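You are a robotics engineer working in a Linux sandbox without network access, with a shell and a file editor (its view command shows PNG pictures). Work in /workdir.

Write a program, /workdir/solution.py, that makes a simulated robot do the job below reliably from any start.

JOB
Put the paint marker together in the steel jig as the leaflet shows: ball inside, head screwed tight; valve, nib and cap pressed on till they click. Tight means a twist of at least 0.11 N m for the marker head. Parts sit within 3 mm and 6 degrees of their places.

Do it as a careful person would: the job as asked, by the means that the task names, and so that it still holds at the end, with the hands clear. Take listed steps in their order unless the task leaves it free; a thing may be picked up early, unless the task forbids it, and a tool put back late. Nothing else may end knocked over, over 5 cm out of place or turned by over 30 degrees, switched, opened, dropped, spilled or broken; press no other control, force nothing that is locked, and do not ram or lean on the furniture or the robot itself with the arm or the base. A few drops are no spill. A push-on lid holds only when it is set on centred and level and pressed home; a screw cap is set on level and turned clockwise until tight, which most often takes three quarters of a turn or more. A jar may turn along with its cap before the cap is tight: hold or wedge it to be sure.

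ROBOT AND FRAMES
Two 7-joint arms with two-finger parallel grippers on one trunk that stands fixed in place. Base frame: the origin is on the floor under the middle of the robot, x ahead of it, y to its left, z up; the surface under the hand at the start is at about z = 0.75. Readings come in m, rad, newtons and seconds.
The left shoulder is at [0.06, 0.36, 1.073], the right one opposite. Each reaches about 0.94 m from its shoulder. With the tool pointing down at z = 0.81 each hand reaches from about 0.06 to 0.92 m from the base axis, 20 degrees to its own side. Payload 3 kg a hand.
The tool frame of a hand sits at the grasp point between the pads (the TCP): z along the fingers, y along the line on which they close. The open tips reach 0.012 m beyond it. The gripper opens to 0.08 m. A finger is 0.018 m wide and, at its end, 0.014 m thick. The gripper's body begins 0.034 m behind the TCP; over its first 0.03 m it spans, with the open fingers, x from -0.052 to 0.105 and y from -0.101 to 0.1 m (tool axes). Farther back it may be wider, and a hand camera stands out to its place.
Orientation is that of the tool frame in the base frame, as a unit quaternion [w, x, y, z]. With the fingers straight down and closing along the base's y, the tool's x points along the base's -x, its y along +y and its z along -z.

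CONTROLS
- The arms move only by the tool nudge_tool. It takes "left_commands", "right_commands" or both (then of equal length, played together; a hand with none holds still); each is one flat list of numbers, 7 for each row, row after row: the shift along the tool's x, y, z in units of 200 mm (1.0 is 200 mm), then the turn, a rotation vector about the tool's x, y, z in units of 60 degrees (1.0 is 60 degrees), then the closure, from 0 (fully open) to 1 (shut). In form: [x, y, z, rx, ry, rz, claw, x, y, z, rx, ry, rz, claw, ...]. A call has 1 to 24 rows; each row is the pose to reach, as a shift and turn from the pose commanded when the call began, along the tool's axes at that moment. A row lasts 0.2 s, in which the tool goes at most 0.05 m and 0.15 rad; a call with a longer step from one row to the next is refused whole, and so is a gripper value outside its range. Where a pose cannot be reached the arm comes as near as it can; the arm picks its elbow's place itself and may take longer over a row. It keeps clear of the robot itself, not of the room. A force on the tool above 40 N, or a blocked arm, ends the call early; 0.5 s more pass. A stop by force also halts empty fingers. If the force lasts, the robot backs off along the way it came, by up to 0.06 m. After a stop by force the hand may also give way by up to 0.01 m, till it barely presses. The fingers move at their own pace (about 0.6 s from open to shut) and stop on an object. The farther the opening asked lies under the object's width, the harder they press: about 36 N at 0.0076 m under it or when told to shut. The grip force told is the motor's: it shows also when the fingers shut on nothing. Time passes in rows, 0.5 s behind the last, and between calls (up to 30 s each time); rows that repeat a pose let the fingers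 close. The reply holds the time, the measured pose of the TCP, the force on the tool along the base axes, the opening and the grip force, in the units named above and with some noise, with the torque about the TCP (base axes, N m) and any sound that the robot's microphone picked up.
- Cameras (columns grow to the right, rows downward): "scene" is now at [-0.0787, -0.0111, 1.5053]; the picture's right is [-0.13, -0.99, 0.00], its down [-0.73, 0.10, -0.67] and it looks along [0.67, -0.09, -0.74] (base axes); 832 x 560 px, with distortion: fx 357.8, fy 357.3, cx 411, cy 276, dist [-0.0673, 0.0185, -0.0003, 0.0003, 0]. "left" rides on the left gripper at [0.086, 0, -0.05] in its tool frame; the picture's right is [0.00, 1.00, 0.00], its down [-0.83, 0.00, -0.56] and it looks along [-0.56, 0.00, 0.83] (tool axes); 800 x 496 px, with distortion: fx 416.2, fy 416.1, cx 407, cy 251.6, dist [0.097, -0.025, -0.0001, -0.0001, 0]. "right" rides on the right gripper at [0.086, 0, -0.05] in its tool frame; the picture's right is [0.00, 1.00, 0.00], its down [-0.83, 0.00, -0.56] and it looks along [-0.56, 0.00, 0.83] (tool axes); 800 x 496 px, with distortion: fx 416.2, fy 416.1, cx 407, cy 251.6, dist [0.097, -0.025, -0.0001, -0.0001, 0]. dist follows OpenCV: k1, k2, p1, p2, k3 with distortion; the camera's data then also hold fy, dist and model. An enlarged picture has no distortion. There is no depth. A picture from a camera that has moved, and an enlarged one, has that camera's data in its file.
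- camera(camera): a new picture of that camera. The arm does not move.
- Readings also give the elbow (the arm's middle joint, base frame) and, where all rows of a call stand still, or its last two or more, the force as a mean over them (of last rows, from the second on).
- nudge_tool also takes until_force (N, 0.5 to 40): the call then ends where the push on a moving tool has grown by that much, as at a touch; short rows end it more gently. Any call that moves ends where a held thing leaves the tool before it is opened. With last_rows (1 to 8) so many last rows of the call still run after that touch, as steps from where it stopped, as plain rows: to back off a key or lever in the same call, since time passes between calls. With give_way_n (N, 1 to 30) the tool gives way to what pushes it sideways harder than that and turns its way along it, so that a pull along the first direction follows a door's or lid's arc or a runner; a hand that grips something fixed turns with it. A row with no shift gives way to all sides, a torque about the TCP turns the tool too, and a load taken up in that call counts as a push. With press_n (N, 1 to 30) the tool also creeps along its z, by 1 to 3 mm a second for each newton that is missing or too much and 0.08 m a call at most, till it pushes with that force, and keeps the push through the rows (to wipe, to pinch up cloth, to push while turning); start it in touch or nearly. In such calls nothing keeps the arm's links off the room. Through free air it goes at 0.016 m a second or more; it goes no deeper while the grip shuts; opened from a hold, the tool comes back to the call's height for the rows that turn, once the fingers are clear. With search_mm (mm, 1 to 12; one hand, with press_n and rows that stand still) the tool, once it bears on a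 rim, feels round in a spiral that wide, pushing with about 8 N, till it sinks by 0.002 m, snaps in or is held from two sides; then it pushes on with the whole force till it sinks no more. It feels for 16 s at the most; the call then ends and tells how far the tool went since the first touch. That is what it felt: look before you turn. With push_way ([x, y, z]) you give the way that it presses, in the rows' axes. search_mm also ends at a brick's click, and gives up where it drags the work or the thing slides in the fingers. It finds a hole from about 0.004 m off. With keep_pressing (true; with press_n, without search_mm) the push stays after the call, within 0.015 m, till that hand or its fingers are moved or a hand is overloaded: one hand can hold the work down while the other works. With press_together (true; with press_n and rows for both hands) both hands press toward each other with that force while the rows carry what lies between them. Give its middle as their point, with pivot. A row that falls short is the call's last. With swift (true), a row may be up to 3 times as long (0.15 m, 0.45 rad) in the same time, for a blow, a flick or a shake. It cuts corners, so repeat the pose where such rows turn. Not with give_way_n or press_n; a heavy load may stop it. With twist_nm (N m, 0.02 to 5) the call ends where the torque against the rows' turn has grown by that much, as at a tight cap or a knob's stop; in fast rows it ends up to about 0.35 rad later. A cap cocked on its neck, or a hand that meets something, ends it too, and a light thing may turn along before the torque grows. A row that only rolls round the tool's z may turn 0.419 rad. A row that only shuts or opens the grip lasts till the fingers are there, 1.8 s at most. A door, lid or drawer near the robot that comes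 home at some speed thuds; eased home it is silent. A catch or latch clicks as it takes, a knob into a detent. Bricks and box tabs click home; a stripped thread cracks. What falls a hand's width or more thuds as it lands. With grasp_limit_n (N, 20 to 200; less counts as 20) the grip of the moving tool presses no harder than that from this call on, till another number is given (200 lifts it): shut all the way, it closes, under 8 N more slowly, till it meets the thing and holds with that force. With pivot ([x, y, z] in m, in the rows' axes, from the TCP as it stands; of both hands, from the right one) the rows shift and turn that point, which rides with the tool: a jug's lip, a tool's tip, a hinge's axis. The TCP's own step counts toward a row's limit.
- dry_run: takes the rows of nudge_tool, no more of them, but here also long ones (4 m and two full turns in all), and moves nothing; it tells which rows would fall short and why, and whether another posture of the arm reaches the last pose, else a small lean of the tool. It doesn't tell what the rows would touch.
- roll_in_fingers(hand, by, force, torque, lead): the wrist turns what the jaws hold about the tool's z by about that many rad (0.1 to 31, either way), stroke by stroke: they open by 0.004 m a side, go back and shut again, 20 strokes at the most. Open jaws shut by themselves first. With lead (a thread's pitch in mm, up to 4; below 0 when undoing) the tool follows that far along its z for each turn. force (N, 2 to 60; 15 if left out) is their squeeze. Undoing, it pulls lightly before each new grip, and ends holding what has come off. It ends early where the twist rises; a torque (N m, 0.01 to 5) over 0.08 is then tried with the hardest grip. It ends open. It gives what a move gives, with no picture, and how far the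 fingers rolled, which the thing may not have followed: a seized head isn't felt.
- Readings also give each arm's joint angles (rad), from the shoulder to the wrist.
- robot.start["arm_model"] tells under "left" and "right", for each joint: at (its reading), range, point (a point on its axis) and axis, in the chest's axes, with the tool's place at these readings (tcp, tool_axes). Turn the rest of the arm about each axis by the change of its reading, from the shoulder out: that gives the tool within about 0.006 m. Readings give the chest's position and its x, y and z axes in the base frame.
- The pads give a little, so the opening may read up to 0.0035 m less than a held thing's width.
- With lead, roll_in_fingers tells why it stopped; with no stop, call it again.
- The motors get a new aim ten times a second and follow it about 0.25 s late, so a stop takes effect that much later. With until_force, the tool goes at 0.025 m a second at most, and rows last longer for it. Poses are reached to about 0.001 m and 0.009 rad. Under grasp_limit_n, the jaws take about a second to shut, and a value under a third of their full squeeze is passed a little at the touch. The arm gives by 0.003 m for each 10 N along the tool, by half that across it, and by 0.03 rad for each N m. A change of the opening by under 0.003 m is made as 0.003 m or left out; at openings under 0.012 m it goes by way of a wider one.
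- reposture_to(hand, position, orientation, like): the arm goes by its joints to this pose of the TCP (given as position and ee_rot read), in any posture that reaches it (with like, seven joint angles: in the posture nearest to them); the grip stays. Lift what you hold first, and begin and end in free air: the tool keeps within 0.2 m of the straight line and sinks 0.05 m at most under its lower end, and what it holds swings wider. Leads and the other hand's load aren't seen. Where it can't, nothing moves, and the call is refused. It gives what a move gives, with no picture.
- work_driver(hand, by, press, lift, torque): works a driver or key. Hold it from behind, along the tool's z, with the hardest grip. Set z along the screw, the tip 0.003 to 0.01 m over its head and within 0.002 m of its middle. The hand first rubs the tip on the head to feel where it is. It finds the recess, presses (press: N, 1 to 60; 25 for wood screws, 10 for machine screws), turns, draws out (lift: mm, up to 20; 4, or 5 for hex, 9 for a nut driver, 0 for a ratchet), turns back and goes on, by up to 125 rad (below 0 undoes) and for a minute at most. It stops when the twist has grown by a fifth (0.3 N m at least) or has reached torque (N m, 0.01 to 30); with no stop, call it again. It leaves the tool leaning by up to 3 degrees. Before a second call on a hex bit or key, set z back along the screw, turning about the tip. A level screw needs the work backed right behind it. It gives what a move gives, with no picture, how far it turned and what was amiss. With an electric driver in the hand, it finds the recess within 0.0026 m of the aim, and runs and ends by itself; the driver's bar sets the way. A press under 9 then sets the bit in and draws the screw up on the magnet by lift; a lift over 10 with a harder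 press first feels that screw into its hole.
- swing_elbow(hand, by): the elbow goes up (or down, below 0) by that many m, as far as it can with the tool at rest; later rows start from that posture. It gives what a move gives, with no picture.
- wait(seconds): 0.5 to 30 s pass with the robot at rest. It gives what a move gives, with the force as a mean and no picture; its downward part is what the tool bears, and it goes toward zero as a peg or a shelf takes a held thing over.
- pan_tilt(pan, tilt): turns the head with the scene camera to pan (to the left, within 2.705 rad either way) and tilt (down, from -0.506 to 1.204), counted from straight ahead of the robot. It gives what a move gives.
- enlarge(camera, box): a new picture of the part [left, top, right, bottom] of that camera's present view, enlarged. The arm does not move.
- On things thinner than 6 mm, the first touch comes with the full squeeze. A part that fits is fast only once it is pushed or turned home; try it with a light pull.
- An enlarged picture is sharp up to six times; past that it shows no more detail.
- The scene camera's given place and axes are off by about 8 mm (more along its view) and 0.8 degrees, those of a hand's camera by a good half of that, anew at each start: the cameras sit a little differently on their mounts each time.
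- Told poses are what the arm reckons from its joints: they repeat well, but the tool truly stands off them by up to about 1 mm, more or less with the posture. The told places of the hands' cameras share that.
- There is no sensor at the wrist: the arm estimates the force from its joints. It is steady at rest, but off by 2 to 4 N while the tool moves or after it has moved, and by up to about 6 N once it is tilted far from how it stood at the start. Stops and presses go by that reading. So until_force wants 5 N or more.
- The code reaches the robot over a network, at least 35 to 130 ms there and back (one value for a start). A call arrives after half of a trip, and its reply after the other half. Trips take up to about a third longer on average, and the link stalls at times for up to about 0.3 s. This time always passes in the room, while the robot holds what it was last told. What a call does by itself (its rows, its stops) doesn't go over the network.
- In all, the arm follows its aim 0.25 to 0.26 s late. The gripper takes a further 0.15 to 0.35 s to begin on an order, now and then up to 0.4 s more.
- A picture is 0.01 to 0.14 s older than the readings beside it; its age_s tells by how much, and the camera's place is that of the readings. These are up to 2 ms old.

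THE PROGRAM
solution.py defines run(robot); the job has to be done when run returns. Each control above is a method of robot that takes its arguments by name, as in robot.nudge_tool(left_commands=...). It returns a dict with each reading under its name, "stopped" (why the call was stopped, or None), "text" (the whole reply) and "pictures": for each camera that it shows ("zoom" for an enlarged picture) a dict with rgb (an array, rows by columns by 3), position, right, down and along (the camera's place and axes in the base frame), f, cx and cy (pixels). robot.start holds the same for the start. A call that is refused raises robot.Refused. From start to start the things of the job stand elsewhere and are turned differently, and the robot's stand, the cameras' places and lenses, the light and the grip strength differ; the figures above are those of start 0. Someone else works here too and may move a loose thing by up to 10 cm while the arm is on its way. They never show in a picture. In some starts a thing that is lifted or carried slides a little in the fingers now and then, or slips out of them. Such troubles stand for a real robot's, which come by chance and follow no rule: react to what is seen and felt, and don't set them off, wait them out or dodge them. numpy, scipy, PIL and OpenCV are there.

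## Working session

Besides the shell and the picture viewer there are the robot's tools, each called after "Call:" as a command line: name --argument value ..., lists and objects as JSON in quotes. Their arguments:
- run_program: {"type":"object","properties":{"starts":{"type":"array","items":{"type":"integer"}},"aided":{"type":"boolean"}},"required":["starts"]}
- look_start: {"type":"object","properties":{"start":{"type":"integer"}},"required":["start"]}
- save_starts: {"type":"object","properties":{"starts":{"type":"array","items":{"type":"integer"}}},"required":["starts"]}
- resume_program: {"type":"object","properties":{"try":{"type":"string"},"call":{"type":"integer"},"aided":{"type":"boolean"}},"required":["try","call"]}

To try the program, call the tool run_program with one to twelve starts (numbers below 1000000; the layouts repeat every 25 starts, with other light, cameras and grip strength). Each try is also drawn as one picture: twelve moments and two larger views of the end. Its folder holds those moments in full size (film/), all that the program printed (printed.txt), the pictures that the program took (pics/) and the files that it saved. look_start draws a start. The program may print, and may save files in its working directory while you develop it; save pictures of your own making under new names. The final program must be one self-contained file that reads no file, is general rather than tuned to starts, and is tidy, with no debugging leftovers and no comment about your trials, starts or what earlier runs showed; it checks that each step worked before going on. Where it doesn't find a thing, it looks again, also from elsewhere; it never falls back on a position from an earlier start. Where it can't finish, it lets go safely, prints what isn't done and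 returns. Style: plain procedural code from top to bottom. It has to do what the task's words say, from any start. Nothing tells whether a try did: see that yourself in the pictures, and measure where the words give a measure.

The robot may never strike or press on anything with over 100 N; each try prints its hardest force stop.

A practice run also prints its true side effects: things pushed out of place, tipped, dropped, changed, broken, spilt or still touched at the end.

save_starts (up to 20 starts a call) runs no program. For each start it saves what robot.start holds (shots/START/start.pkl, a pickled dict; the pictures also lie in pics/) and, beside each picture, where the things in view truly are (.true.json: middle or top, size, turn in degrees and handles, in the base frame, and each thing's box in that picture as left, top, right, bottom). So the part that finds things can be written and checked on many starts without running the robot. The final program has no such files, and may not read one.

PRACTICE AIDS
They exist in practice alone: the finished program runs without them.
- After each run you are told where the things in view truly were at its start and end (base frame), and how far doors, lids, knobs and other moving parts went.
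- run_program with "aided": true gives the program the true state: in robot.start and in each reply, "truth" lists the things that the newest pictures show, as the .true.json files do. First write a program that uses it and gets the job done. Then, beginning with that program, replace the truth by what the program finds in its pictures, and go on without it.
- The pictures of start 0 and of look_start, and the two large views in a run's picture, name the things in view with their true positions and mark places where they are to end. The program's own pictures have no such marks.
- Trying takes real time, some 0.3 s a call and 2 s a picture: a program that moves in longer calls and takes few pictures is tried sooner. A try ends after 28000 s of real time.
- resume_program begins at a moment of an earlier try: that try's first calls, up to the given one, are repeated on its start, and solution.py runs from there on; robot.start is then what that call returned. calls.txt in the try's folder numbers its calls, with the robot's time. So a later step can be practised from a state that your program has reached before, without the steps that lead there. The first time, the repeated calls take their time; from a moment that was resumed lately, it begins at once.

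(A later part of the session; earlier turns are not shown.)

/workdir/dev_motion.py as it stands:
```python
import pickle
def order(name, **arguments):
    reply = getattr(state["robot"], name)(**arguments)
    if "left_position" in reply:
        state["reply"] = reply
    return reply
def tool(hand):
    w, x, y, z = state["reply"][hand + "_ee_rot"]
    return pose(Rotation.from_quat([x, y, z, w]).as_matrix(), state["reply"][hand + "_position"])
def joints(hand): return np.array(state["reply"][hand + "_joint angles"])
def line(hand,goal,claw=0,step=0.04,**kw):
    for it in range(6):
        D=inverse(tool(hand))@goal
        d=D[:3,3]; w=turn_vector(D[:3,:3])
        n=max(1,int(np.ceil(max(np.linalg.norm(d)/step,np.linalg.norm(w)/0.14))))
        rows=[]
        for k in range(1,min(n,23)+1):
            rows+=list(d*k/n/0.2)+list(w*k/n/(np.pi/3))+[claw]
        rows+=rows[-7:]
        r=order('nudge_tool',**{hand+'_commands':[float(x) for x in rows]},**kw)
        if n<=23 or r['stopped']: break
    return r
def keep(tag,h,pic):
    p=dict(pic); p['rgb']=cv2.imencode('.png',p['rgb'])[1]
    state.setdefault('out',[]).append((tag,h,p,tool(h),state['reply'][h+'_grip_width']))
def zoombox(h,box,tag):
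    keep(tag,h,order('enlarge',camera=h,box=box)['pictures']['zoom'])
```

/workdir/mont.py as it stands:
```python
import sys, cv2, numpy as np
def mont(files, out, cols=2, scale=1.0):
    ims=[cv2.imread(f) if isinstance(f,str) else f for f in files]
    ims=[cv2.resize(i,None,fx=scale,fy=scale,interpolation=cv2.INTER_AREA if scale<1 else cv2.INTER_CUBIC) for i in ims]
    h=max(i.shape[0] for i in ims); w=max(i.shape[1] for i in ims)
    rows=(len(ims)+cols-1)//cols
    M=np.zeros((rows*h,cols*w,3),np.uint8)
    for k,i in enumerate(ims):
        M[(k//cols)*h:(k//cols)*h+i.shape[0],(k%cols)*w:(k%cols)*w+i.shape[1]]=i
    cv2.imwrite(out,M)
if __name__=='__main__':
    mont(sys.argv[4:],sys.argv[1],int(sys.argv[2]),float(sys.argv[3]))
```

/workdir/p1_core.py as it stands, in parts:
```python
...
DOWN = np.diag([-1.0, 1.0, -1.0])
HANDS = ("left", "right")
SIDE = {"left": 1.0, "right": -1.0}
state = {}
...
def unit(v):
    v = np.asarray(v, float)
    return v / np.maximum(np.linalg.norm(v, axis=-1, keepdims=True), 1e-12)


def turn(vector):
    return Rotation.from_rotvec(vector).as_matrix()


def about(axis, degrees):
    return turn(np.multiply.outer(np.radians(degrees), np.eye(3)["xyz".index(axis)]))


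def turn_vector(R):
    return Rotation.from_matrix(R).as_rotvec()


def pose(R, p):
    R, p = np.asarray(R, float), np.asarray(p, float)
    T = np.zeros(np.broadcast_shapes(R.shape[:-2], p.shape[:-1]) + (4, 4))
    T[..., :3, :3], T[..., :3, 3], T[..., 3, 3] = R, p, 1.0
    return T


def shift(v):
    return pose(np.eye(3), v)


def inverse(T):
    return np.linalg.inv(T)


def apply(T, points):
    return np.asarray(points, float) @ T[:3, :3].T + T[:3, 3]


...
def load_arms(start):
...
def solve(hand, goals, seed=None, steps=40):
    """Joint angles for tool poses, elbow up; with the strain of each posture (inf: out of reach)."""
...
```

```bash
cd /workdir; du -sh runs; cat > t1.py <<'E'
import pickle,glob,cv2,numpy as np
from mont import mont
ims=[]
for d in sorted(glob.glob('runs/009_*')):
    out,tr=pickle.load(open(d+'/views.pkl','rb'))
    for tag,h,p,T,w in out:
        if tag=='full' and h=='left': ims.append(cv2.imdecode(p['rgb'],1)[:,150:650,::-1])
mont(ims,'tmp/m1.png',4,0.9)
E
python3 t1.py
```

```text
558M	runs
```

View /workdir/tmp/m1.png

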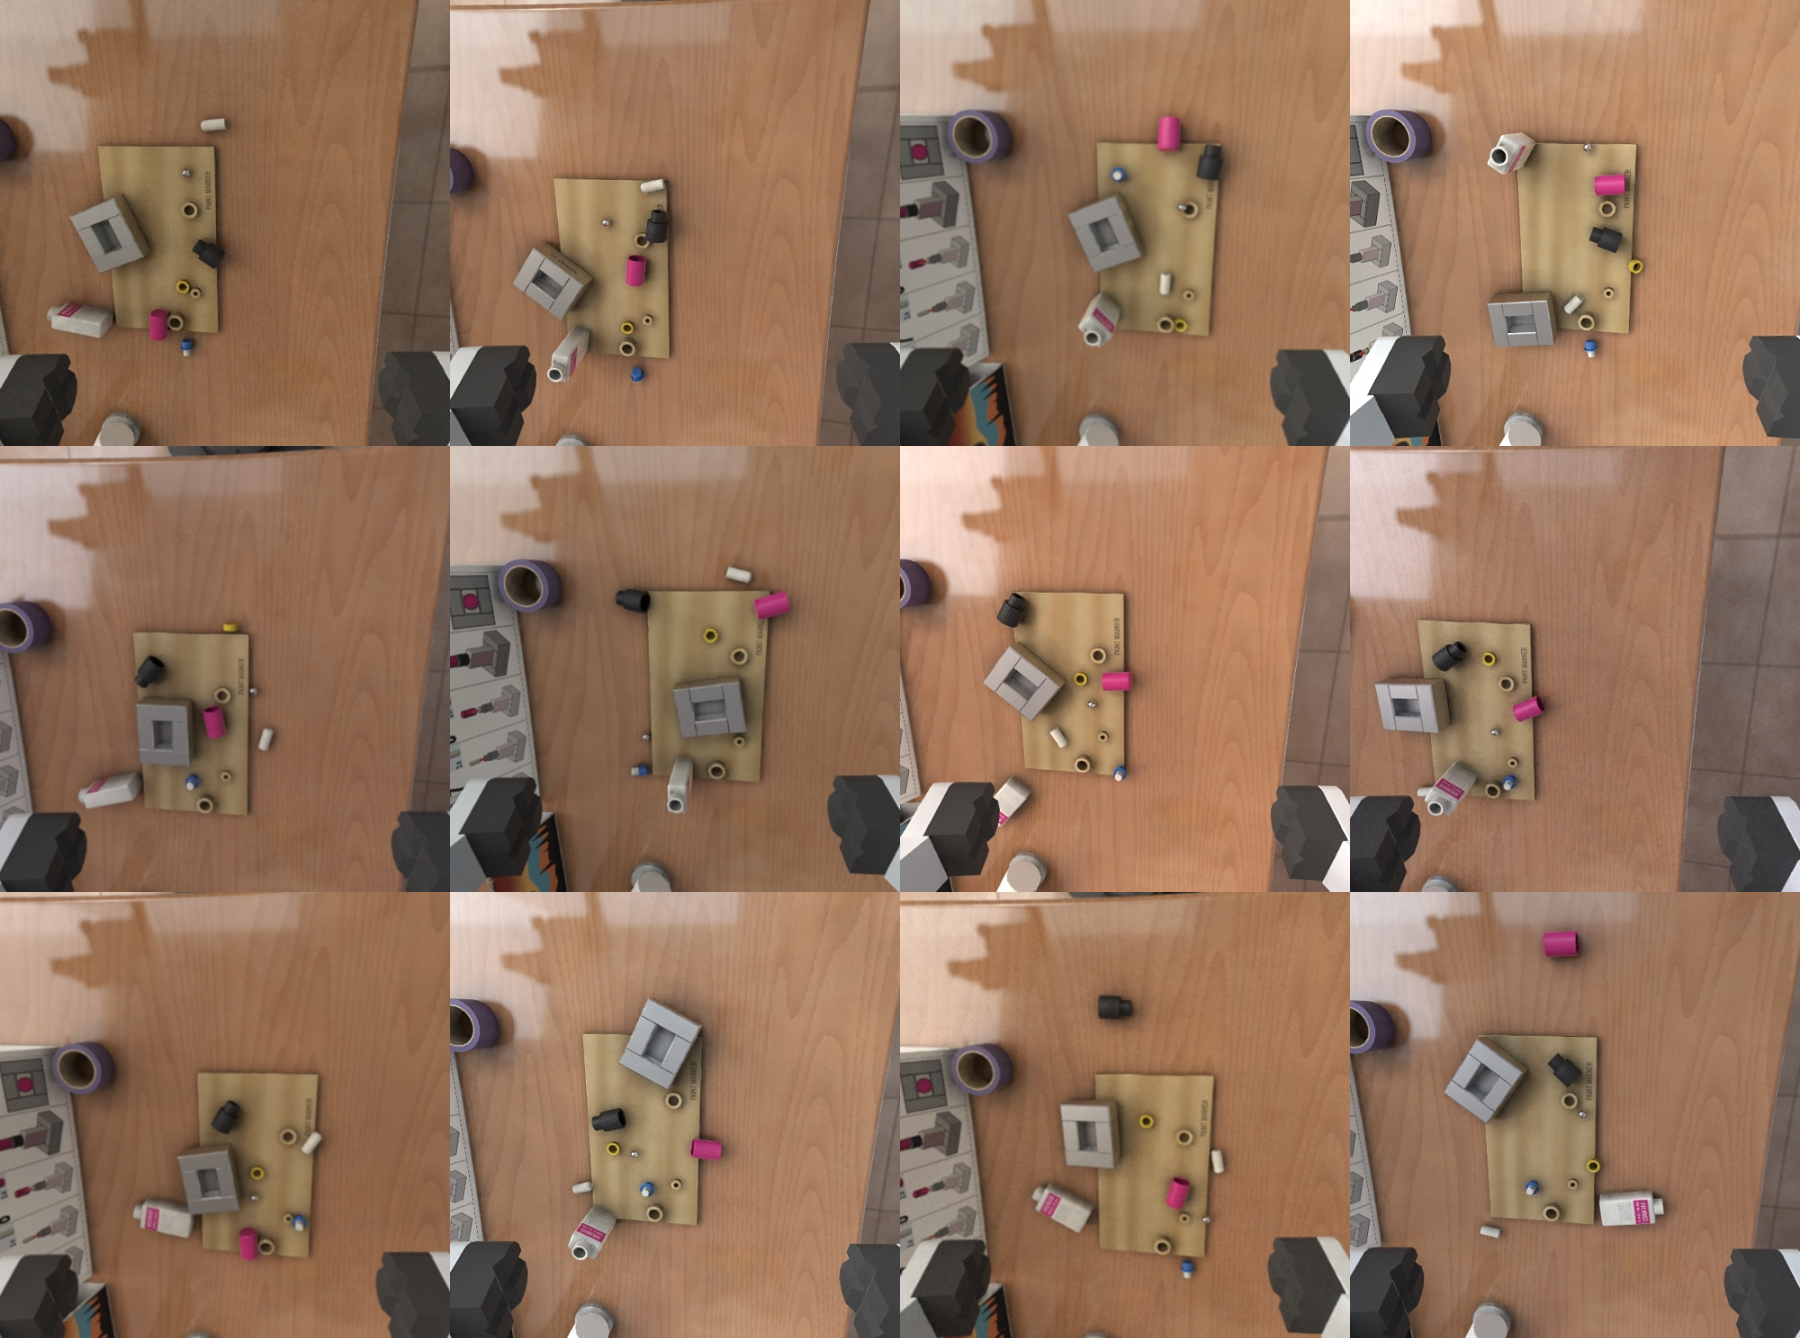

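```bash
cd /workdir
cat > data.py <<'E'
import pickle,glob,cv2,numpy as np
def load(d):
    out,tr=pickle.load(open(d+'/views.pkl','rb'))
    res=[]
    for tag,h,p,T,w in out:
        p=dict(p); p['rgb']=cv2.imdecode(p['rgb'],1); res.append((tag,h,p,T,w))
    return res,{t['name']:t for t in tr}
DIRS=sorted(glob.glob('/workdir/runs/009_*'),key=lambda d:int(d.split('start')[1]))
def grid(im,step=50):
    im=im.copy()
    for x in range(0,im.shape[1],step): cv2.line(im,(x,0),(x,6),(0,255,0),1); cv2.putText(im,str(x),(x,18),0,0.35,(0,255,0),1)
    for y in range(0,im.shape[0],step): cv2.line(im,(0,y),(6,y),(0,255,0),1); cv2.putText(im,str(y),(8,y+4),0,0.35,(0,255,0),1)
    return im
E
cat > t1.py <<'E'
from data import *
from mont import mont
o,t=load(DIRS[0])
ims=[p['rgb'][...,::-1] for tag,h,p,T,w in o if h=='left' and tag in('open0','open1','shut')]
mont(ims,'tmp/m1.png',2,1)
for tag,h,p,T,w in o:
    if h=='left' and tag in('open0','open1','shut','full'):
        C=np.eye(4); C[:3,:3]=np.array([p['right'],p['down'],p['along']]).T; C[:3,3]=p['position']
        print(tag,w,p['f'],p['cx'],p['cy'],(np.linalg.inv(T)@C)[:3].round(4).tolist())
E
python3 t1.py
```

```text
open0 0.0802 1513.4 1203.7 -360.3 [[-0.0018, -0.8252, -0.5648, 0.0866], [1.0001, -0.0024, 0.0003, 0.0002], [-0.0016, -0.5648, 0.8253, -0.051]]
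open1 0.0802 1513.4 -390.9 -360.5 [[-0.0017, -0.8252, -0.5648, 0.0866], [1.0, -0.0023, 0.0001, 0.0003], [-0.0014, -0.5648, 0.8251, -0.051]]
full 0.0802 416.2 407.0 251.6 [[-0.0017, -0.8252, -0.5649, 0.0867], [1.0, -0.0021, 0.0001, 0.0005], [-0.0013, -0.565, 0.8251, -0.051]]
shut 0.0 1465.9 399.9 -350.5 [[-0.0016, -0.825, -0.5651, 0.0866], [1.0, -0.0021, 0.0002, 0.0001], [-0.0014, -0.5651, 0.8249, -0.0509]]
```

View /workdir/tmp/m1.png

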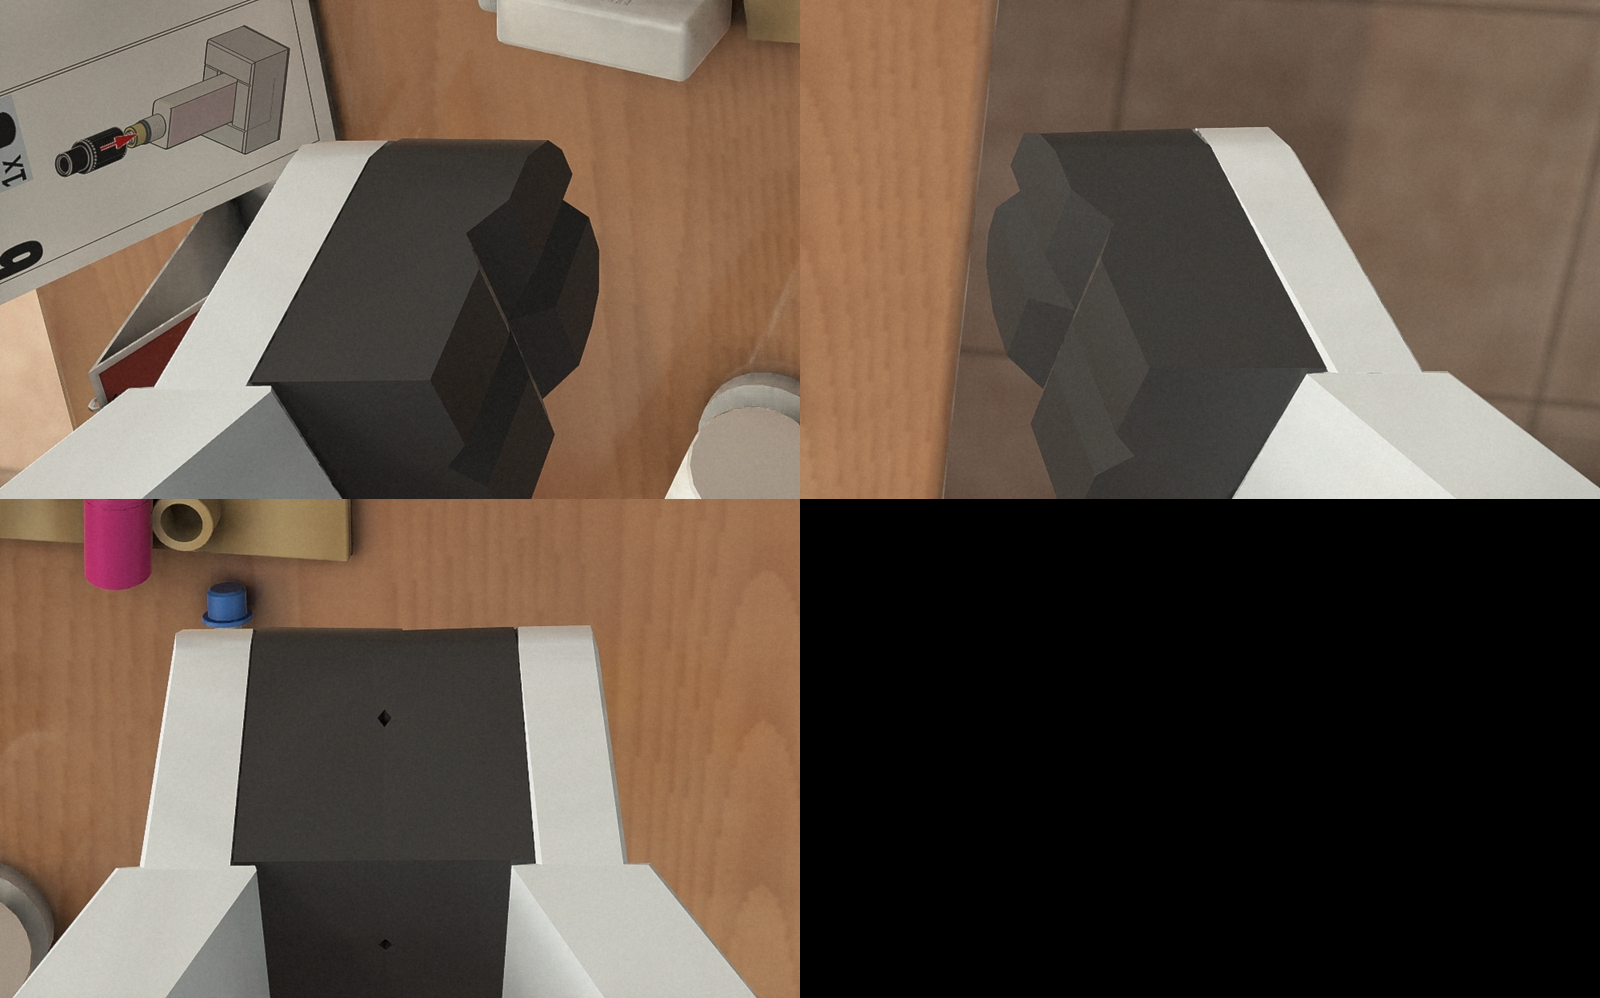

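```bash
cd /workdir; cat > p2_edges.py <<'E'


# ------------------------------------------------------------ edge fitting

def project(view, points):
    c = (np.asarray(points) - view["eye"][:3, 3]) @ view["eye"][:3, :3]
    return view["centre"] + view["f"] * c[..., :2] / np.maximum(c[..., 2:], 0.01)


def ray(view, pixel):
    xy = (np.asarray(pixel, float) - view["centre"]) / view["f"]
    return unit(np.concatenate([xy, np.ones(xy.shape[:-1] + (1,))], -1) @ view["eye"][:3, :3].T)


def sample(image, pixels):
    flat = pixels.reshape(len(pixels), -1, 2).astype(np.float32)
    values = cv2.remap(image, flat, None, cv2.INTER_LINEAR, borderMode=cv2.BORDER_REPLICATE)
    return values.reshape(pixels.shape[:-1] + image.shape[2:])


def in_sight(view, pixels):
    height, width = view["rgb"].shape[:2]
    inside = np.all((pixels > 3) & (pixels < [width - 4, height - 4]), -1)
    return inside & (sample(view["free"], pixels) > 0.9)


def contrast(view, blur):
    """The picture as brightness and two colour differences, smoothed by about that many pixels."""
    blur = round(1.5 ** round(np.log(max(blur, 0.7)) / np.log(1.5)), 1)
    if blur not in view["smooth"]:
        mix = np.array([[0.3, 0.5, 0.2], [1.2, -1.2, 0.0], [0.6, 0.6, -1.2]], np.float32)
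        view["smooth"][blur] = cv2.GaussianBlur(cv2.transform(view["rgb"] ** 0.6, mix), (0, 0), blur)
    return view["smooth"][blur]


def segments(lines, spacing):
    """Points and directions along straight edges."""
    points, along = [], []
    for a, b in np.asarray(lines, float):
        n = max(2, int(np.linalg.norm(b - a) / spacing))
        points.append(a + np.outer((np.arange(n) + 0.5) / n, b - a))
        along.append(np.tile(unit(b - a), (n, 1)))
    points = np.vstack(points)
    return points, np.vstack(along), np.zeros_like(points), np.full(len(points), "", "U8")


def find_edges(view, T, edges, reach):
    """For each edge point in sight: where it is, which way is across, how far off the picture's edge lies."""
    points, along, outward, tones = edges
    points = apply(T, points)
    along = along @ T[:3, :3].T
    sight = points - view["eye"][:3, 3]
    across = unit(np.cross(along, sight))
    across *= np.where(np.sum(across * (outward @ T[:3, :3].T), 1) < 0, -1, 1)[:, None]
    pixel = np.linalg.norm(sight, axis=1).mean() / view["f"]
    step = max(reach / 10, 0.7 * pixel)
    offsets = step * np.arange(-14, 15)
    lines = points[:, None] + offsets[:, None] * across[:, None]
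    pixels = project(view, lines[:, :, None] + 2 * step * np.arange(-1, 2)[:, None] * along[:, None, None])
    colours = sample(contrast(view, 0.6 * step / pixel), pixels).mean(2)
    strength = np.linalg.norm(colours[:, 4:-2] - colours[:, 2:-4], axis=2)
    for name in set(tones) - {""}:
        own = tones == name
        total = np.cumsum(sample(tone(view, name), pixels[own]).mean(2), 1)
        fall = (total[:, 2:-4] - np.pad(total, ((0, 0), (1, 0)))[:, :-7] - total[:, 6:] + total[:, 3:-3]) / 3
        strength[own] *= 0.35 + np.clip(fall, -0.25, 1)
    offsets = offsets[3:-3]
    peak = (strength[:, 1:-1] >= strength[:, :-2]) & (strength[:, 1:-1] > strength[:, 2:])
    liking = peak * np.sqrt(strength[:, 1:-1]) * np.exp(-0.5 * (offsets[1:-1] / max(reach, 4 * step)) ** 2)
    best, rows = 1 + liking.argmax(1), np.arange(len(points))
    a, b, c = strength[rows, best - 1], strength[rows, best], strength[rows, best + 1]
    off = offsets[best] + step * np.clip(0.5 * (a - c) / np.minimum(a - 2 * b + c, -1e-9), -0.5, 0.5)
    weight = np.clip((b - 0.012) / 0.04, 0, 1) * (liking.max(1) > 0)
    seen = in_sight(view, pixels[:, [11, 14, 17], 1]).all(1)
    return points[seen], across[seen], off[seen], weight[seen], seen


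def fit_edges(edges_of, T, views, reaches, slack=(0.02, 0.02, 0.02, 0.5, 0.5, 0.5)):
    """Moves a pose till its edges lie on the pictures'; slack says how far it may stray (m, rad).

    Returns the pose and the share of the edges in sight that the pictures bear out.
    """
    first, T, support = T, T.copy(), 0.0
    hold = np.diag(1 / np.square(slack))
    for reach in reaches:
        found = [find_edges(view, T, edges_of(T, view), reach)[:4] for view in views]
        points, across, off, weight = (np.concatenate(column) for column in zip(*found))
        if len(off) < 12:
            return T, 0.0
        J = np.hstack([across, np.cross(points - T[:3, 3], across)])
        strayed = np.r_[T[:3, 3] - first[:3, 3], turn_vector(T[:3, :3] @ first[:3, :3].T)]
        move = np.zeros(6)
        for scale in reach * np.array([1.0, 0.6, 0.35, 0.25, 0.2, 0.2]):
            w = weight / (1 + ((off - J @ move) / scale) ** 2) ** 2 / (4 * scale) ** 2
            move = np.linalg.solve(J.T @ (w[:, None] * J) + hold, J.T @ (w * off) - hold @ strayed)
        T = pose(turn(move[3:]) @ T[:3, :3], T[:3, 3] + move[:3])
        support = np.mean(weight * np.exp(-0.5 * ((off - J @ move) / (0.35 * reach)) ** 2))
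    return T, support
E
cat > t1.py <<'E'
exec(open('p1_core.py').read()); exec(open('p2_edges.py').read())
from data import *
from scipy.optimize import least_squares
np.set_printoptions(precision=2,suppress=True,linewidth=200)
def camT(p): return pose(turn(turn_vector(np.array([p['right'],p['down'],p['along']]).T)),p['position'])
S=[]; Ms=[]
for d in DIRS:
    o,t=load(d)
    for hh in HANDS:
        S.append({tag:(p,w) for tag,h,p,T,w in o if h==hh and tag in('open0','open1','shut')})
        M=np.array([inverse(T)@camT(p) for tag,h,p,T,w in o if h==hh])
        Ms.append(np.r_[M[:,:3,3].mean(0)*1000,np.degrees(turn_vector(M[:,:3,:3])).mean(0),M[:,:3,3].std(0)*1000])
Ms=np.array(Ms); print(Ms[:6]); print(Ms.mean(0),Ms.std(0))
pickle.dump(S,open('tmp/fing.pkl','wb'))
M0=pose(turn(np.radians(Ms.mean(0)[3:6])),Ms.mean(0)[:3]/1000); print(M0.round(4).tolist()); np.save('tmp/M0.npy',M0)
def mk(p,M): return dict(eye=M,f=p['f'],centre=np.array([p['cx'],p['cy']]))
shut=[dict(A=(177,132),B=(252,131),C=(232,365),D=(141,368),E=(256,367),G=(117,369)),dict(A=(592,127),B=(516,129),C=(535,364),D=(625,364),E=(512,364),G=(649,364))]
op=[dict(A=(302,145),B=(388,141),C=(248,384),D=(155,387),E=(271,387),G=(128,389)),dict(A=(469,127),B=(393,129),C=(530,372),D=(620,372),E=(508,374),G=(648,372))]
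for k in (0,1):
    for n in shut[k]:
        s=2*k-1
        f=lambda x: np.r_[project(mk(S[0]['shut'][0],M0),x/1000)-shut[k][n],project(mk(S[0]['open%d'%k][0],M0),x/1000+[0,s*0.0401,0])-op[k][n]]
        r=least_squares(f,[0,0,0.]); print(k,n,r.x,r.fun)
E
python3 t1.py
```

```text
[[ 86.69   0.45 -51.03 -26.99 -26.92  87.15   0.06   0.12   0.04]
 [ 86.12  -0.1  -50.2  -26.98 -26.97  87.08   0.04   0.08   0.03]
 [ 86.22  -0.69 -50.93 -26.81 -26.74  87.02   0.04   0.08   0.07]
 [ 86.78   0.3  -50.58 -26.88 -26.82  87.18   0.12   0.07   0.03]
 [ 87.14   0.11 -50.65 -26.82 -26.87  87.     0.08   0.24   0.08]
 [ 86.2    0.24 -50.39 -26.89 -26.81  87.04   0.05   0.09   0.04]]
[ 86.29  -0.03 -50.65 -26.85 -26.83  87.08   0.07   0.09   0.06] [0.42 0.41 0.39 0.08 0.08 0.07 0.02 0.04 0.05]
[[-0.0001, -0.8265, -0.563, 0.0863], [1.0, -0.0002, 0.0001, -0.0], [-0.0002, -0.563, 0.8265, -0.0506], [0.0, 0.0, 0.0, 1.0]]
0 A [ 10.66 -13.77   7.18] [ 0.    3.48 -0.   -3.38]
0 B [ 9.81 -9.26  8.01] [ 0.    2.   -0.   -1.94]
0 C [11.21 -8.91 -7.93] [ 0.    2.69 -0.   -2.6 ]
0 D [ 10.99 -13.75  -7.96] [ 0.    2.64 -0.   -2.56]
0 E [11.27 -7.63 -8.1 ] [ 0.    3.15 -0.   -3.05]
0 G [ 11.14 -14.98  -8.13] [ 0.    3.12 -0.   -3.02]
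1 A [10.1  11.99  8.43] [-0.   -2.64  0.    2.56]
1 B [10.28  7.21  8.14] [-0.   -2.67  0.    2.59]
1 C [11.4   7.13 -7.71] [-0.   -2.46  0.    2.38]
1 D [11.12 11.94 -7.55] [-0.   -2.46  0.    2.38]
1 E [11.52  5.9  -7.83] [-0.   -1.46  0.    1.41]
1 G [11.43 13.16 -7.72] [-0.   -2.46  0.    2.38]
```

```bash
cd /workdir; cat > t2.py <<'E'
exec(open('p1_core.py').read()); exec(open('p2_edges.py').read())
from data import *
from scipy.optimize import least_squares
np.set_printoptions(precision=2,suppress=True,linewidth=200)
S=pickle.load(open('tmp/fing.pkl','rb')); M0=np.load('tmp/M0.npy')
def mk(p,M): return dict(eye=M,f=p['f'],centre=np.array([p['cx'],p['cy']]),rgb=p['rgb'].astype(np.float32)/255,free=np.ones(p['rgb'].shape[:2],np.float32),smooth={})
# corners (mm) in the frame of sample 0, roughly
names='TABCDEFGH'
def init(s):
    o=-0.9
    return np.array([[10,s*2.5+o,8.1],[10.2,s*12.9+o,8],[10,s*8.2+o,8.1],[11.3,s*8.0+o,-7.8],[11.1,s*12.9+o,-7.8],[11.4,s*6.8+o,-8],[2,s*6.8+o,-8.3],[11.3,s*14.1+o,-7.9],[12,s*20+o,-15]])
X=np.array([init(-1),init(1)])
v0=mk(S[0]['shut'][0],M0)
pix=[dict(F=(270,499),H=(15,499)),dict(F=(503,499),H=(755,499))]; pix2=[dict(F=(343,499),H=(0,492)),dict(F=(433,499),H=(800,488))]
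for k in (0,1):
    for n in 'FH':
        vo=mk(S[0]['open%d'%k][0],M0)
        r=least_squares(lambda x: np.r_[project(v0,x/1000)-pix[k][n],project(vo,x/1000+[0,(2*k-1)*0.0401,0])-pix2[k][n]],[0,0,0.]); X[k,names.index(n)]=r.x
SEG=[('T','B',0,0.9),('B','C',0.12,0.95),('A','D',0.15,0.95),('E','F',0.1,0.95),('G','H',0.1,0.95),('C','E',0.25,0.8),('D','G',0.25,0.8)]
def edges(X,tag,w):
    P=[];A=[];W=[]
    for k in ((0,1) if tag=='shut' else (int(tag[-1]),)):
        for a,b,t0,t1 in SEG:
            i,j=names.index(a),names.index(b)
            L=np.linalg.norm(X[k,i]-X[k,j]); n=max(3,int(L/0.5))
            for t in np.linspace(t0,t1,n):
                ww=np.zeros((2,9)); ww[k,i]=1-t; ww[k,j]=t; W.append(ww.ravel())
                P.append(((1-t)*X[k,i]+t*X[k,j])/1000+[0,(2*k-1)*w/2,0]); A.append(unit(X[k,j]-X[k,i]))
    P=np.array(P); return (P,np.array(A),np.zeros_like(P),np.full(len(P),'','U8')),np.array(W)
Ts=[]
for s in S:
    v=mk(s['shut'][0],M0); g=cv2.GaussianBlur(v['rgb'].mean(2),(0,0),5)
    wh=[];dk=[]
    for k in (0,1):
        B,C,E,F=[X[k,names.index(n)] for n in 'BCEF']; sg=2*k-1
        for t in np.linspace(0.06,0.94,5):
            wh.append(B+t*(C-B)+[0,sg*0.9,0]); dk.append(B+t*(C-B)-[0,sg*0.9,0])
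        for t in (0.12,0.3): wh.append(E+t*(F-E)+[0,sg*0.7,0]); dk.append(E+t*(F-E)-[0,sg*0.6,0])
        wh.append(B+[0,-sg*3,1.2]); dk.append(B+[0,-sg*3,-1])
    G=np.stack(np.meshgrid(*[np.arange(-10,10.1,0.5)]*3),-1).reshape(-1,3)
    sc=np.concatenate([(sample(g,project(v,(np.array(wh)+gg[:,None])/1000))-sample(g,project(v,(np.array(dk)+gg[:,None])/1000))).mean(1) for gg in np.array_split(G,4)])
    sc-=0.0002*(G**2).sum(1)
    Ts.append(shift(G[sc.argmax()]/1000))
views=[{t:mk(s[t][0],M0) for t in s} for s in S]
for it,reach in enumerate([1.5,1,0.8,0.5,0.4,0.3,0.3,0.3]):
    N=len(S); H=np.zeros((6*N+54,)*2); g=np.zeros(6*N+54); res=[]
    for i,s in enumerate(S):
        for tag in s:
            e,W=edges(X,tag,s[tag][1])
            P,ac,off,w,seen=find_edges(views[i][tag],Ts[i],e,reach/1000)
            J=np.zeros((len(P),6*N+54)); J[:,6*i:6*i+3]=ac; J[:,6*i+3:6*i+6]=np.cross(P-Ts[i][:3,3],ac)*1000
            J[:,6*N:]=(W[seen][:,:,None]*(ac@Ts[i][:3,:3])[:,None]).reshape(len(P),-1)
            off=off*1000; w=w/(1+(off/(0.3*reach))**2)**2/0.1**2
            H+=J.T@(w[:,None]*J); g+=J.T@(w*off); res.append(np.median(abs(off)))
        # prior: camera pose in tool frame = inv(T) M0
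        M=inverse(Ts[i])@M0; e=np.r_[(M[:3,3]-M0[:3,3])*1000,turn_vector(M[:3,:3]@M0[:3,:3].T)]
        A=-np.eye(6); c=(M0[:3,3]-Ts[i][:3,3])*1000; A[:3,3:]=np.array([[0,-c[2],c[1]],[c[2],0,-c[0]],[-c[1],c[0],0]])
        Wp=np.diag(1/np.array([2.5]*3+[0.005]*3)**2); H[6*i:6*i+6,6*i:6*i+6]+=A.T@Wp@A; g[6*i:6*i+6]-=A.T@Wp@e
    H[6*N:,6*N:]+=np.eye(54)*(4 if it>1 else 30)
    d=np.linalg.solve(H,g)
    for i in range(N): Ts[i]=pose(turn(d[6*i+3:6*i+6])@Ts[i][:3,:3],Ts[i][:3,3]+d[6*i:6*i+3]/1000)
    X+=d[6*N:].reshape(2,9,3)
    # gauge: mean camera error zero
    E=np.array([np.r_[(inverse(T)@M0)[:3,3]-M0[:3,3],turn_vector(T[:3,:3].T)] for T in Ts]); m=E.mean(0)
    Gm=pose(turn(m[3:]),M0[:3,3]+m[:3]-turn(m[3:])@M0[:3,3]); Gi=inverse(Gm)
    X=apply(Gi,X/1000)*1000; Ts=[T@Gm for T in Ts]
    print(it,np.round(np.mean(res),3),np.round(np.max(res),3),m[:3]*1000,np.degrees(m[3:]))
print(E[:,:3].std(0)*1000,np.degrees(E[:,3:]).std(0)); print(abs(E[:,:3]).max(0)*1000,abs(np.degrees(E[:,3:])).max(0))
for j,n in enumerate(names): print(n,X[0,j],X[1,j])
pickle.dump((X,Ts),open('tmp/fingfit.pkl','wb'))
E
time python3 t2.py
```

```text
0 0.314 0.96 [-0.14 -0.67 -1.53] [ 0.02 -0.06 -0.02]
1 0.03 0.161 [-0.06 -0.03 -0.04] [ 0.01  0.02 -0.02]
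2 0.023 0.039 [ 0.06  0.03 -0.07] [0.03 0.   0.01]
3 0.026 0.038 [ 0.03  0.04 -0.03] [0.03 0.   0.02]
4 0.025 0.036 [ 0.02  0.04 -0.01] [0.02 0.   0.02]
5 0.024 0.036 [ 0.01  0.03 -0.01] [0.02 0.   0.01]
6 0.023 0.037 [ 0.01  0.03 -0.01] [0.02 0.   0.01]
7 0.022 0.038 [ 0.    0.03 -0.  ] [0.02 0.   0.01]
[2.86 2.16 4.22] [0.3  0.25 0.32]
[6.2  6.94 9.1 ] [0.66 0.54 0.59]
T [ 8.55 -3.17 10.9 ] [ 8.91  2.64 10.57]
A [ 10.7  -13.05   9.79] [10.58 12.72  9.72]
B [10.77 -8.31  9.21] [10.74  7.95  9.24]
C [10.97 -8.24 -5.94] [10.82  7.91 -5.87]
D [ 10.8  -13.11  -5.86] [10.69 12.78 -5.83]
E [11.15 -6.89 -6.09] [11.08  6.55 -6.07]
F [-0.28 -6.89 -6.12] [-1.33  6.55 -6.09]
G [ 10.85 -14.34  -5.95] [10.91 13.9  -6.  ]
H [ 11.52 -18.17 -12.68] [ 11.55  17.63 -12.54]
real	0m8.043s
user	0m10.549s
sys	0m1.981s
```

```bash
cd /workdir; cat > t3.py <<'E'
exec(open('p1_core.py').read()); exec(open('p2_edges.py').read())
from data import *
np.set_printoptions(precision=2,suppress=True,linewidth=200)
S=pickle.load(open('tmp/fing.pkl','rb')); M0=np.load('tmp/M0.npy'); X,Ts=pickle.load(open('tmp/fingfit.pkl','rb'))
ims=[]
acc=0;n=0
for s,T in zip(S,Ts):
    p=s['shut'][0]; v=dict(eye=inverse(T)@M0,f=p['f'],centre=np.array([p['cx'],p['cy']]))
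    xs=np.arange(14,-14,-0.05); ys=np.arange(-10,10,0.05)
    P=np.stack([*np.meshgrid(xs,ys,indexing='ij'),np.full((len(xs),len(ys)),-5.95)],-1)/1000
    u=project(v,P); ok=(u[...,1]<497).astype(float)[...,None]
    acc=acc+sample(p['rgb'].astype(np.float32),u)*ok; n=n+ok
im=acc/np.maximum(n,1); g=im.mean(2)
prof=g[:,240:280].mean(1); d=np.gradient(prof)
i=np.argmax(d[300:])+300; print('far edge x',xs[i])
i=np.argmin(d[40:100])+40; print('near edge x',xs[i])
sub=cv2.GaussianBlur(g,(0,0),3)[200:340,180:220]; j=np.unravel_index(sub.argmin(),sub.shape); print('diamond',xs[200+j[0]],ys[180+j[1]])
E
python3 t3.py
```

```text
far edge x -5.800000000000281
near edge x 11.349999999999962
diamond 2.8499999999998415 -0.19999999999986073
```

```bash
cd /workdir
cat > ex1.py <<'E'
def run(robot):
    state.update(robot=robot,reply=robot.start); load_arms(robot.start)
    T={t['name']:t for t in robot.start['truth']}
    B=np.array(T['paint marker board']['centre'])
    for h in HANDS: line(h,pose(DOWN,[0.33,0.38*SIDE[h],1.15]))
    rng=np.random.default_rng(0)
    for h in HANDS:
        s=SIDE[h]
        line(h,pose(about('y',18)@DOWN,[0.50,B[1]+0.03*s,1.1]))
        zoombox(h,[60,356,290,496],'open0'); zoombox(h,[520,356,750,496],'open1')
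        order('nudge_tool',**{h+'_commands':[0,0,0,0,0,0,0.85]}); order('nudge_tool',**{h+'_commands':[0,0,0,0,0,0,0.85]})
        zoombox(h,[277,346,537,496],'shut')
        order('nudge_tool',**{h+'_commands':[0,0,0,0,0,0,0]})
        for n in ['steel jig','mixing ball','yellow flow ring','marker valve','marker head','marker nib','marker cap','marker barrel']:
            P=np.array(T[n]['centre'])
            for k in range(2):
                G=[]
                for _ in range(60):
                    R=about('z',rng.uniform(-70,70))@about('y',rng.uniform(-20,35))@DOWN
                    G.append(pose(R,P-R@(np.array([0.086,0,-0.05])+np.array([-0.563,0,0.8265])*(0.3 if n in('steel jig','marker barrel') else 0.25))))
                G=np.array(G); q,st=solve(h,G)
                ok=[i for i in range(60) if st[i]<0.5 and G[i,2,3]>0.89 and G[i,1,3]>B[1]-0.15]
                if not ok: continue
                line(h,G[ok[0]])
                w=150 if n in ('steel jig','marker barrel') else 64; hh=w*0.62
                zoombox(h,[int(407-w),int(251-hh),int(407+w),int(251+hh)],n)
        line(h,pose(DOWN,[0.5,B[1]+0.03*s,1.1]))
        if h=='left': line(h,pose(DOWN,[0.33,0.38*SIDE[h],1.15]))
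    pickle.dump((state['out'],robot.start['truth']),open('views.pkl','wb'))
E
cat p1_core.py dev_motion.py ex1.py > solution.py
```

```text
(no output)
```

Call:
run_program --starts '[28,32,34,43]' --aided true

```text
start 28: the program ran to its end; ended at 101 s after 83 calls; force stops 0; side effects: none; picture: runs/010_start28/film.png
truly, at the start (base frame, m): steel jig middle [0.693, 0.03, 0.776], turned 10.0 degrees; marker barrel middle [0.773, -0.055, 0.764], turned -9.0 degrees; mixing ball middle [0.727, 0.1, 0.764], turned 95.0 degrees; yellow flow ring middle [0.683, 0.104, 0.762], turned 155.0 degrees; marker valve middle [0.763, 0.172, 0.771], turned -8.0 degrees; marker head middle [0.588, 0.058, 0.774], turned 61.0 degrees; marker nib middle [0.628, 0.186, 0.765], turned 58.0 degrees; marker cap middle [0.807, 0.091, 0.772], turned 95.0 degrees; purple tape roll middle [0.518, -0.161, 0.772], turned 0.0 degrees; paint marker leaflet middle [0.7, -0.298, 0.883], turned -180.0 degrees; paint marker board middle [0.68, 0.1, 0.761], turned -180.0 degrees
truly, at the end (base frame, m): steel jig middle [0.693, 0.03, 0.776], turned 10.0 degrees; marker barrel middle [0.773, -0.055, 0.764], turned -9.0 degrees; mixing ball middle [0.727, 0.1, 0.764], turned 95.0 degrees; yellow flow ring middle [0.683, 0.104, 0.762], turned 155.0 degrees; marker valve middle [0.763, 0.172, 0.771], turned -8.0 degrees; marker head middle [0.588, 0.058, 0.774], turned 61.0 degrees; marker nib middle [0.628, 0.186, 0.765], turned 58.0 degrees; marker cap middle [0.807, 0.091, 0.772], turned 95.0 degrees; paint marker board middle [0.68, 0.1, 0.761], turned -180.0 degrees; purple tape roll middle [0.518, -0.161, 0.772], turned 0.0 degrees

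start 32: the program ran to its end; ended at 96 s after 79 calls; force stops 0; side effects: none; picture: runs/010_start32/film.png
truly, at the start (base frame, m): steel jig middle [0.616, 0.005, 0.775], turned -177.0 degrees; marker barrel middle [0.751, -0.054, 0.764], turned -28.0 degrees; mixing ball middle [0.759, 0.189, 0.764], turned 157.0 degrees; yellow flow ring middle [0.596, 0.091, 0.762], turned 25.0 degrees; marker valve middle [0.858, 0.163, 0.761], turned 89.0 degrees; marker head middle [0.428, 0.045, 0.766], turned -2.0 degrees; marker nib middle [0.659, 0.203, 0.757], turned 101.0 degrees; marker cap middle [0.711, 0.143, 0.773], turned 77.0 degrees; purple tape roll middle [0.518, -0.161, 0.772], turned 0.0 degrees; paint marker leaflet middle [0.7, -0.298, 0.883], turned -180.0 degrees; paint marker board middle [0.68, 0.1, 0.761], turned 180.0 degrees
truly, at the end (base frame, m): steel jig middle [0.616, 0.005, 0.775], turned -177.0 degrees; marker barrel middle [0.751, -0.054, 0.764], turned -28.0 degrees; mixing ball middle [0.759, 0.189, 0.764], turned 157.0 degrees; yellow flow ring middle [0.596, 0.091, 0.762], turned 25.0 degrees; marker valve middle [0.858, 0.163, 0.761], turned 89.0 degrees; marker head middle [0.428, 0.045, 0.766], turned -2.0 degrees; marker nib middle [0.659, 0.203, 0.757], turned 101.0 degrees; marker cap middle [0.711, 0.143, 0.773], turned 77.0 degrees; paint marker board middle [0.68, 0.1, 0.761], turned 180.0 degrees; purple tape roll middle [0.518, -0.161, 0.772], turned 0.0 degrees

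start 34: the program ran to its end; ended at 99 s after 83 calls; force stops 0; side effects: none; picture: runs/010_start34/film.png
truly, at the start (base frame, m): steel jig middle [0.658, -0.082, 0.776], turned -65.0 degrees; marker barrel middle [0.829, -0.075, 0.807], turned 166.0 degrees; mixing ball middle [0.61, 0.098, 0.756], turned 100.0 degrees; yellow flow ring middle [0.541, 0.049, 0.762], turned -173.0 degrees; marker valve middle [0.775, 0.015, 0.771], turned 46.0 degrees; marker head middle [0.546, -0.077, 0.774], turned 138.0 degrees; marker nib middle [0.729, 0.044, 0.765], turned 99.0 degrees; marker cap middle [0.589, 0.02, 0.772], turned 135.0 degrees; paint marker leaflet middle [0.7, -0.398, 0.883], turned -180.0 degrees; purple tape roll middle [0.518, -0.261, 0.772], turned 0.0 degrees; paint marker board middle [0.68, 0.0, 0.761], turned -180.0 degrees
truly, at the end (base frame, m): steel jig middle [0.658, -0.082, 0.776], turned -65.0 degrees; marker barrel middle [0.829, -0.075, 0.807], turned 166.0 degrees; mixing ball middle [0.61, 0.098, 0.756], turned 100.0 degrees; yellow flow ring middle [0.541, 0.049, 0.762], turned -173.0 degrees; marker valve middle [0.775, 0.015, 0.771], turned 46.0 degrees; marker head middle [0.546, -0.077, 0.774], turned 138.0 degrees; marker nib middle [0.729, 0.044, 0.765], turned 99.0 degrees; marker cap middle [0.589, 0.02, 0.772], turned 135.0 degrees; paint marker board middle [0.68, 0.0, 0.761], turned -180.0 degrees; purple tape roll middle [0.518, -0.261, 0.772], turned 0.0 degrees

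start 43: the program ran to its end; ended at 93 s after 83 calls; force stops 0; side effects: none; picture: runs/010_start43/film.png
truly, at the start (base frame, m): steel jig middle [0.761, -0.035, 0.776], turned 97.0 degrees; marker barrel middle [0.485, -0.031, 0.807], turned -32.0 degrees; mixing ball middle [0.479, 0.07, 0.765], turned -55.0 degrees; yellow flow ring middle [0.663, 0.146, 0.759], turned 20.0 degrees; marker valve middle [0.816, 0.077, 0.761], turned -30.0 degrees; marker head middle [0.614, 0.099, 0.774], turned 162.0 degrees; marker nib middle [0.734, 0.047, 0.765], turned 49.0 degrees; marker cap middle [0.532, 0.104, 0.773], turned 4.0 degrees; paint marker leaflet middle [0.65, -0.348, 0.883], turned -180.0 degrees; purple tape roll middle [0.468, -0.211, 0.772], turned 0.0 degrees; paint marker board middle [0.63, 0.05, 0.761], turned 180.0 degrees
truly, at the end (base frame, m): steel jig middle [0.761, -0.035, 0.776], turned 97.0 degrees; marker barrel middle [0.485, -0.031, 0.807], turned -32.0 degrees; mixing ball middle [0.479, 0.07, 0.765], turned -55.0 degrees; yellow flow ring middle [0.663, 0.146, 0.759], turned 20.0 degrees; marker valve middle [0.816, 0.077, 0.761], turned -30.0 degrees; marker head middle [0.614, 0.099, 0.774], turned 162.0 degrees; marker nib middle [0.734, 0.047, 0.765], turned 49.0 degrees; marker cap middle [0.532, 0.104, 0.773], turned 4.0 degrees; paint marker board middle [0.63, 0.05, 0.761], turned 180.0 degrees; purple tape roll middle [0.468, -0.211, 0.772], turned 0.0 degrees
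```

```bash
cd /workdir; cat >> data.py <<'E'
DIRS2=sorted(glob.glob('/workdir/runs/010_*'),key=lambda d:int(d.split('start')[1]))
E
python3 - <<'E'
from data import *
import re
S=pickle.load(open('tmp/fing.pkl','rb'))[:24]
for d in DIRS2:
    o,t=load(d)
    for hh in ('left','right'):
        S.append({tag:(p,w) for tag,h,p,T,w in o if h==hh and tag in('open0','open1','shut')}); print([w for p,w in S[-1].values()],end=' ')
pickle.dump(S,open('tmp/fing.pkl','wb'))
s=open('t2.py').read()
s=s.replace("Ts=[]\n","Ts=[]\nX=pickle.load(open('tmp/fingfit.pkl','rb'))[0]; X=(X-M0[:3,3]*1000)*1.032+M0[:3,3]*1000; X[0,:,1]-=1.3; X[1,:,1]+=1.3\nS=S[24:]+[{t:s[t] for t in ('open0','open1')}|{'shut':(s['shut'][0],-0.0026)} for s in S[:24]]\n")
s=s.replace("B,C,E,F=[X[k,names.index(n)] for n in 'BCEF']","B,C,E,F=[X[k,names.index(n)]+[0,(2*k-1)*s['shut'][1]*500,0] for n in 'BCEF']")
s=s.replace("for tag in s:\n","for tag in s:\n            if s[tag][1]<0 and it>1: continue\n").replace("fingfit.pkl','wb'","fingfit2.pkl','wb'").replace("[1.5,1,0.8,0.5,0.4,0.3,0.3,0.3]","[1.5,1,0.8,0.5,0.4]+[0.3]*12").replace("(4 if it>1 else 30)","(1 if it>1 else 30)")
s+='''
for i in range(8):
    p=S[i]['shut'][0]
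    T=Ts[i]; v=dict(eye=inverse(T)@M0,f=p['f'],centre=np.array([p['cx'],p['cy']]))
    xs=np.arange(14,-14,-0.05); P=np.stack([*np.meshgrid(xs,np.arange(9,13,0.1),indexing='ij'),np.full((len(xs),40),X[1,3,2])],-1)/1000
    u=project(v,P); prof=sample(p['rgb'].astype(np.float32),u).mean((1,2)); d=np.gradient(prof); k=np.argmax(abs(d[400:]))+400; print(round(xs[k],2),int(u[k,0,1]),end='; ')
    T2,sup=T,0
    for tag in ('open0','open1'): views[i][tag]['tag']=tag
    T2,sup=fit_edges(lambda T,v: edges(X,v['tag'],0.0802)[0],T,[views[i]['open0'],views[i]['open1']],[0.0005,0.0003,0.0003],(0.02,)*3+(0.01,)*3)
    D=inverse(T)@T2; print(D[:3,3]*1000,np.degrees(turn_vector(D[:3,:3])),round(sup,2))
'''
open('t2b.py','w').write(s)
E
python3 t2b.py | tail -22
```

```text
[0.08, 0.08, 0.0123] [0.08, 0.08, 0.0123] [0.08, 0.08, 0.012] [0.08, 0.08, 0.0115] [0.0801, 0.0801, 0.0115] [0.0801, 0.0801, 0.0123] [0.0801, 0.0801, 0.0122] [0.0801, 0.0801, 0.0121] 14 0.021 0.041 [-0.   -0.01  0.  ] [ 0.    0.   -0.01]
15 0.021 0.041 [-0.   -0.01  0.  ] [ 0.    0.   -0.01]
16 0.021 0.04 [-0.   -0.01  0.  ] [ 0.    0.   -0.01]
[3.1  2.22 4.14] [0.28 0.23 0.36]
[7.35 6.76 9.02] [0.71 0.53 0.81]
T [ 5.5  -4.24 12.97] [ 6.41  4.15 12.34]
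A [  7.77 -14.2   11.93] [ 7.62 14.65 11.74]
B [ 7.88 -9.33 11.25] [ 7.94  9.62 11.19]
C [ 7.97 -9.26 -4.27] [ 8.12  9.55 -4.38]
D [  7.88 -14.27  -4.23] [ 7.94 14.54 -4.3 ]
E [ 8.23 -7.88 -4.46] [ 8.31  8.17 -4.54]
F [-3.5  -7.85 -4.52] [-4.6   8.16 -4.56]
G [  7.93 -15.55  -4.33] [ 8.24 15.64 -4.52]
H [  8.61 -19.57 -11.38] [  8.89  19.55 -11.34]
-8.95 486; [-0.12 -0.07  0.09] [-0.11  0.06 -0.16] 0.94
-6.0 508; [-0.22  0.09  0.11] [ 0.12 -0.03  0.26] 0.94
-8.95 474; [-0.15 -0.1   0.1 ] [-0.15  0.07 -0.21] 0.94
-9.1 433; [-0.16  0.07  0.11] [0.07 0.04 0.14] 0.96
-13.45 614; [-0.13 -0.15  0.12] [-0.19  0.04 -0.25] 0.93
-9.15 415; [-0.05  0.06  0.03] [ 0.08 -0.01  0.14] 0.96
-9.0 448; [-0.13 -0.07  0.07] [-0.11 -0.05 -0.17] 0.94
-9.1 483; [-0.06  0.05  0.03] [ 0.07 -0.03  0.14] 0.96
```

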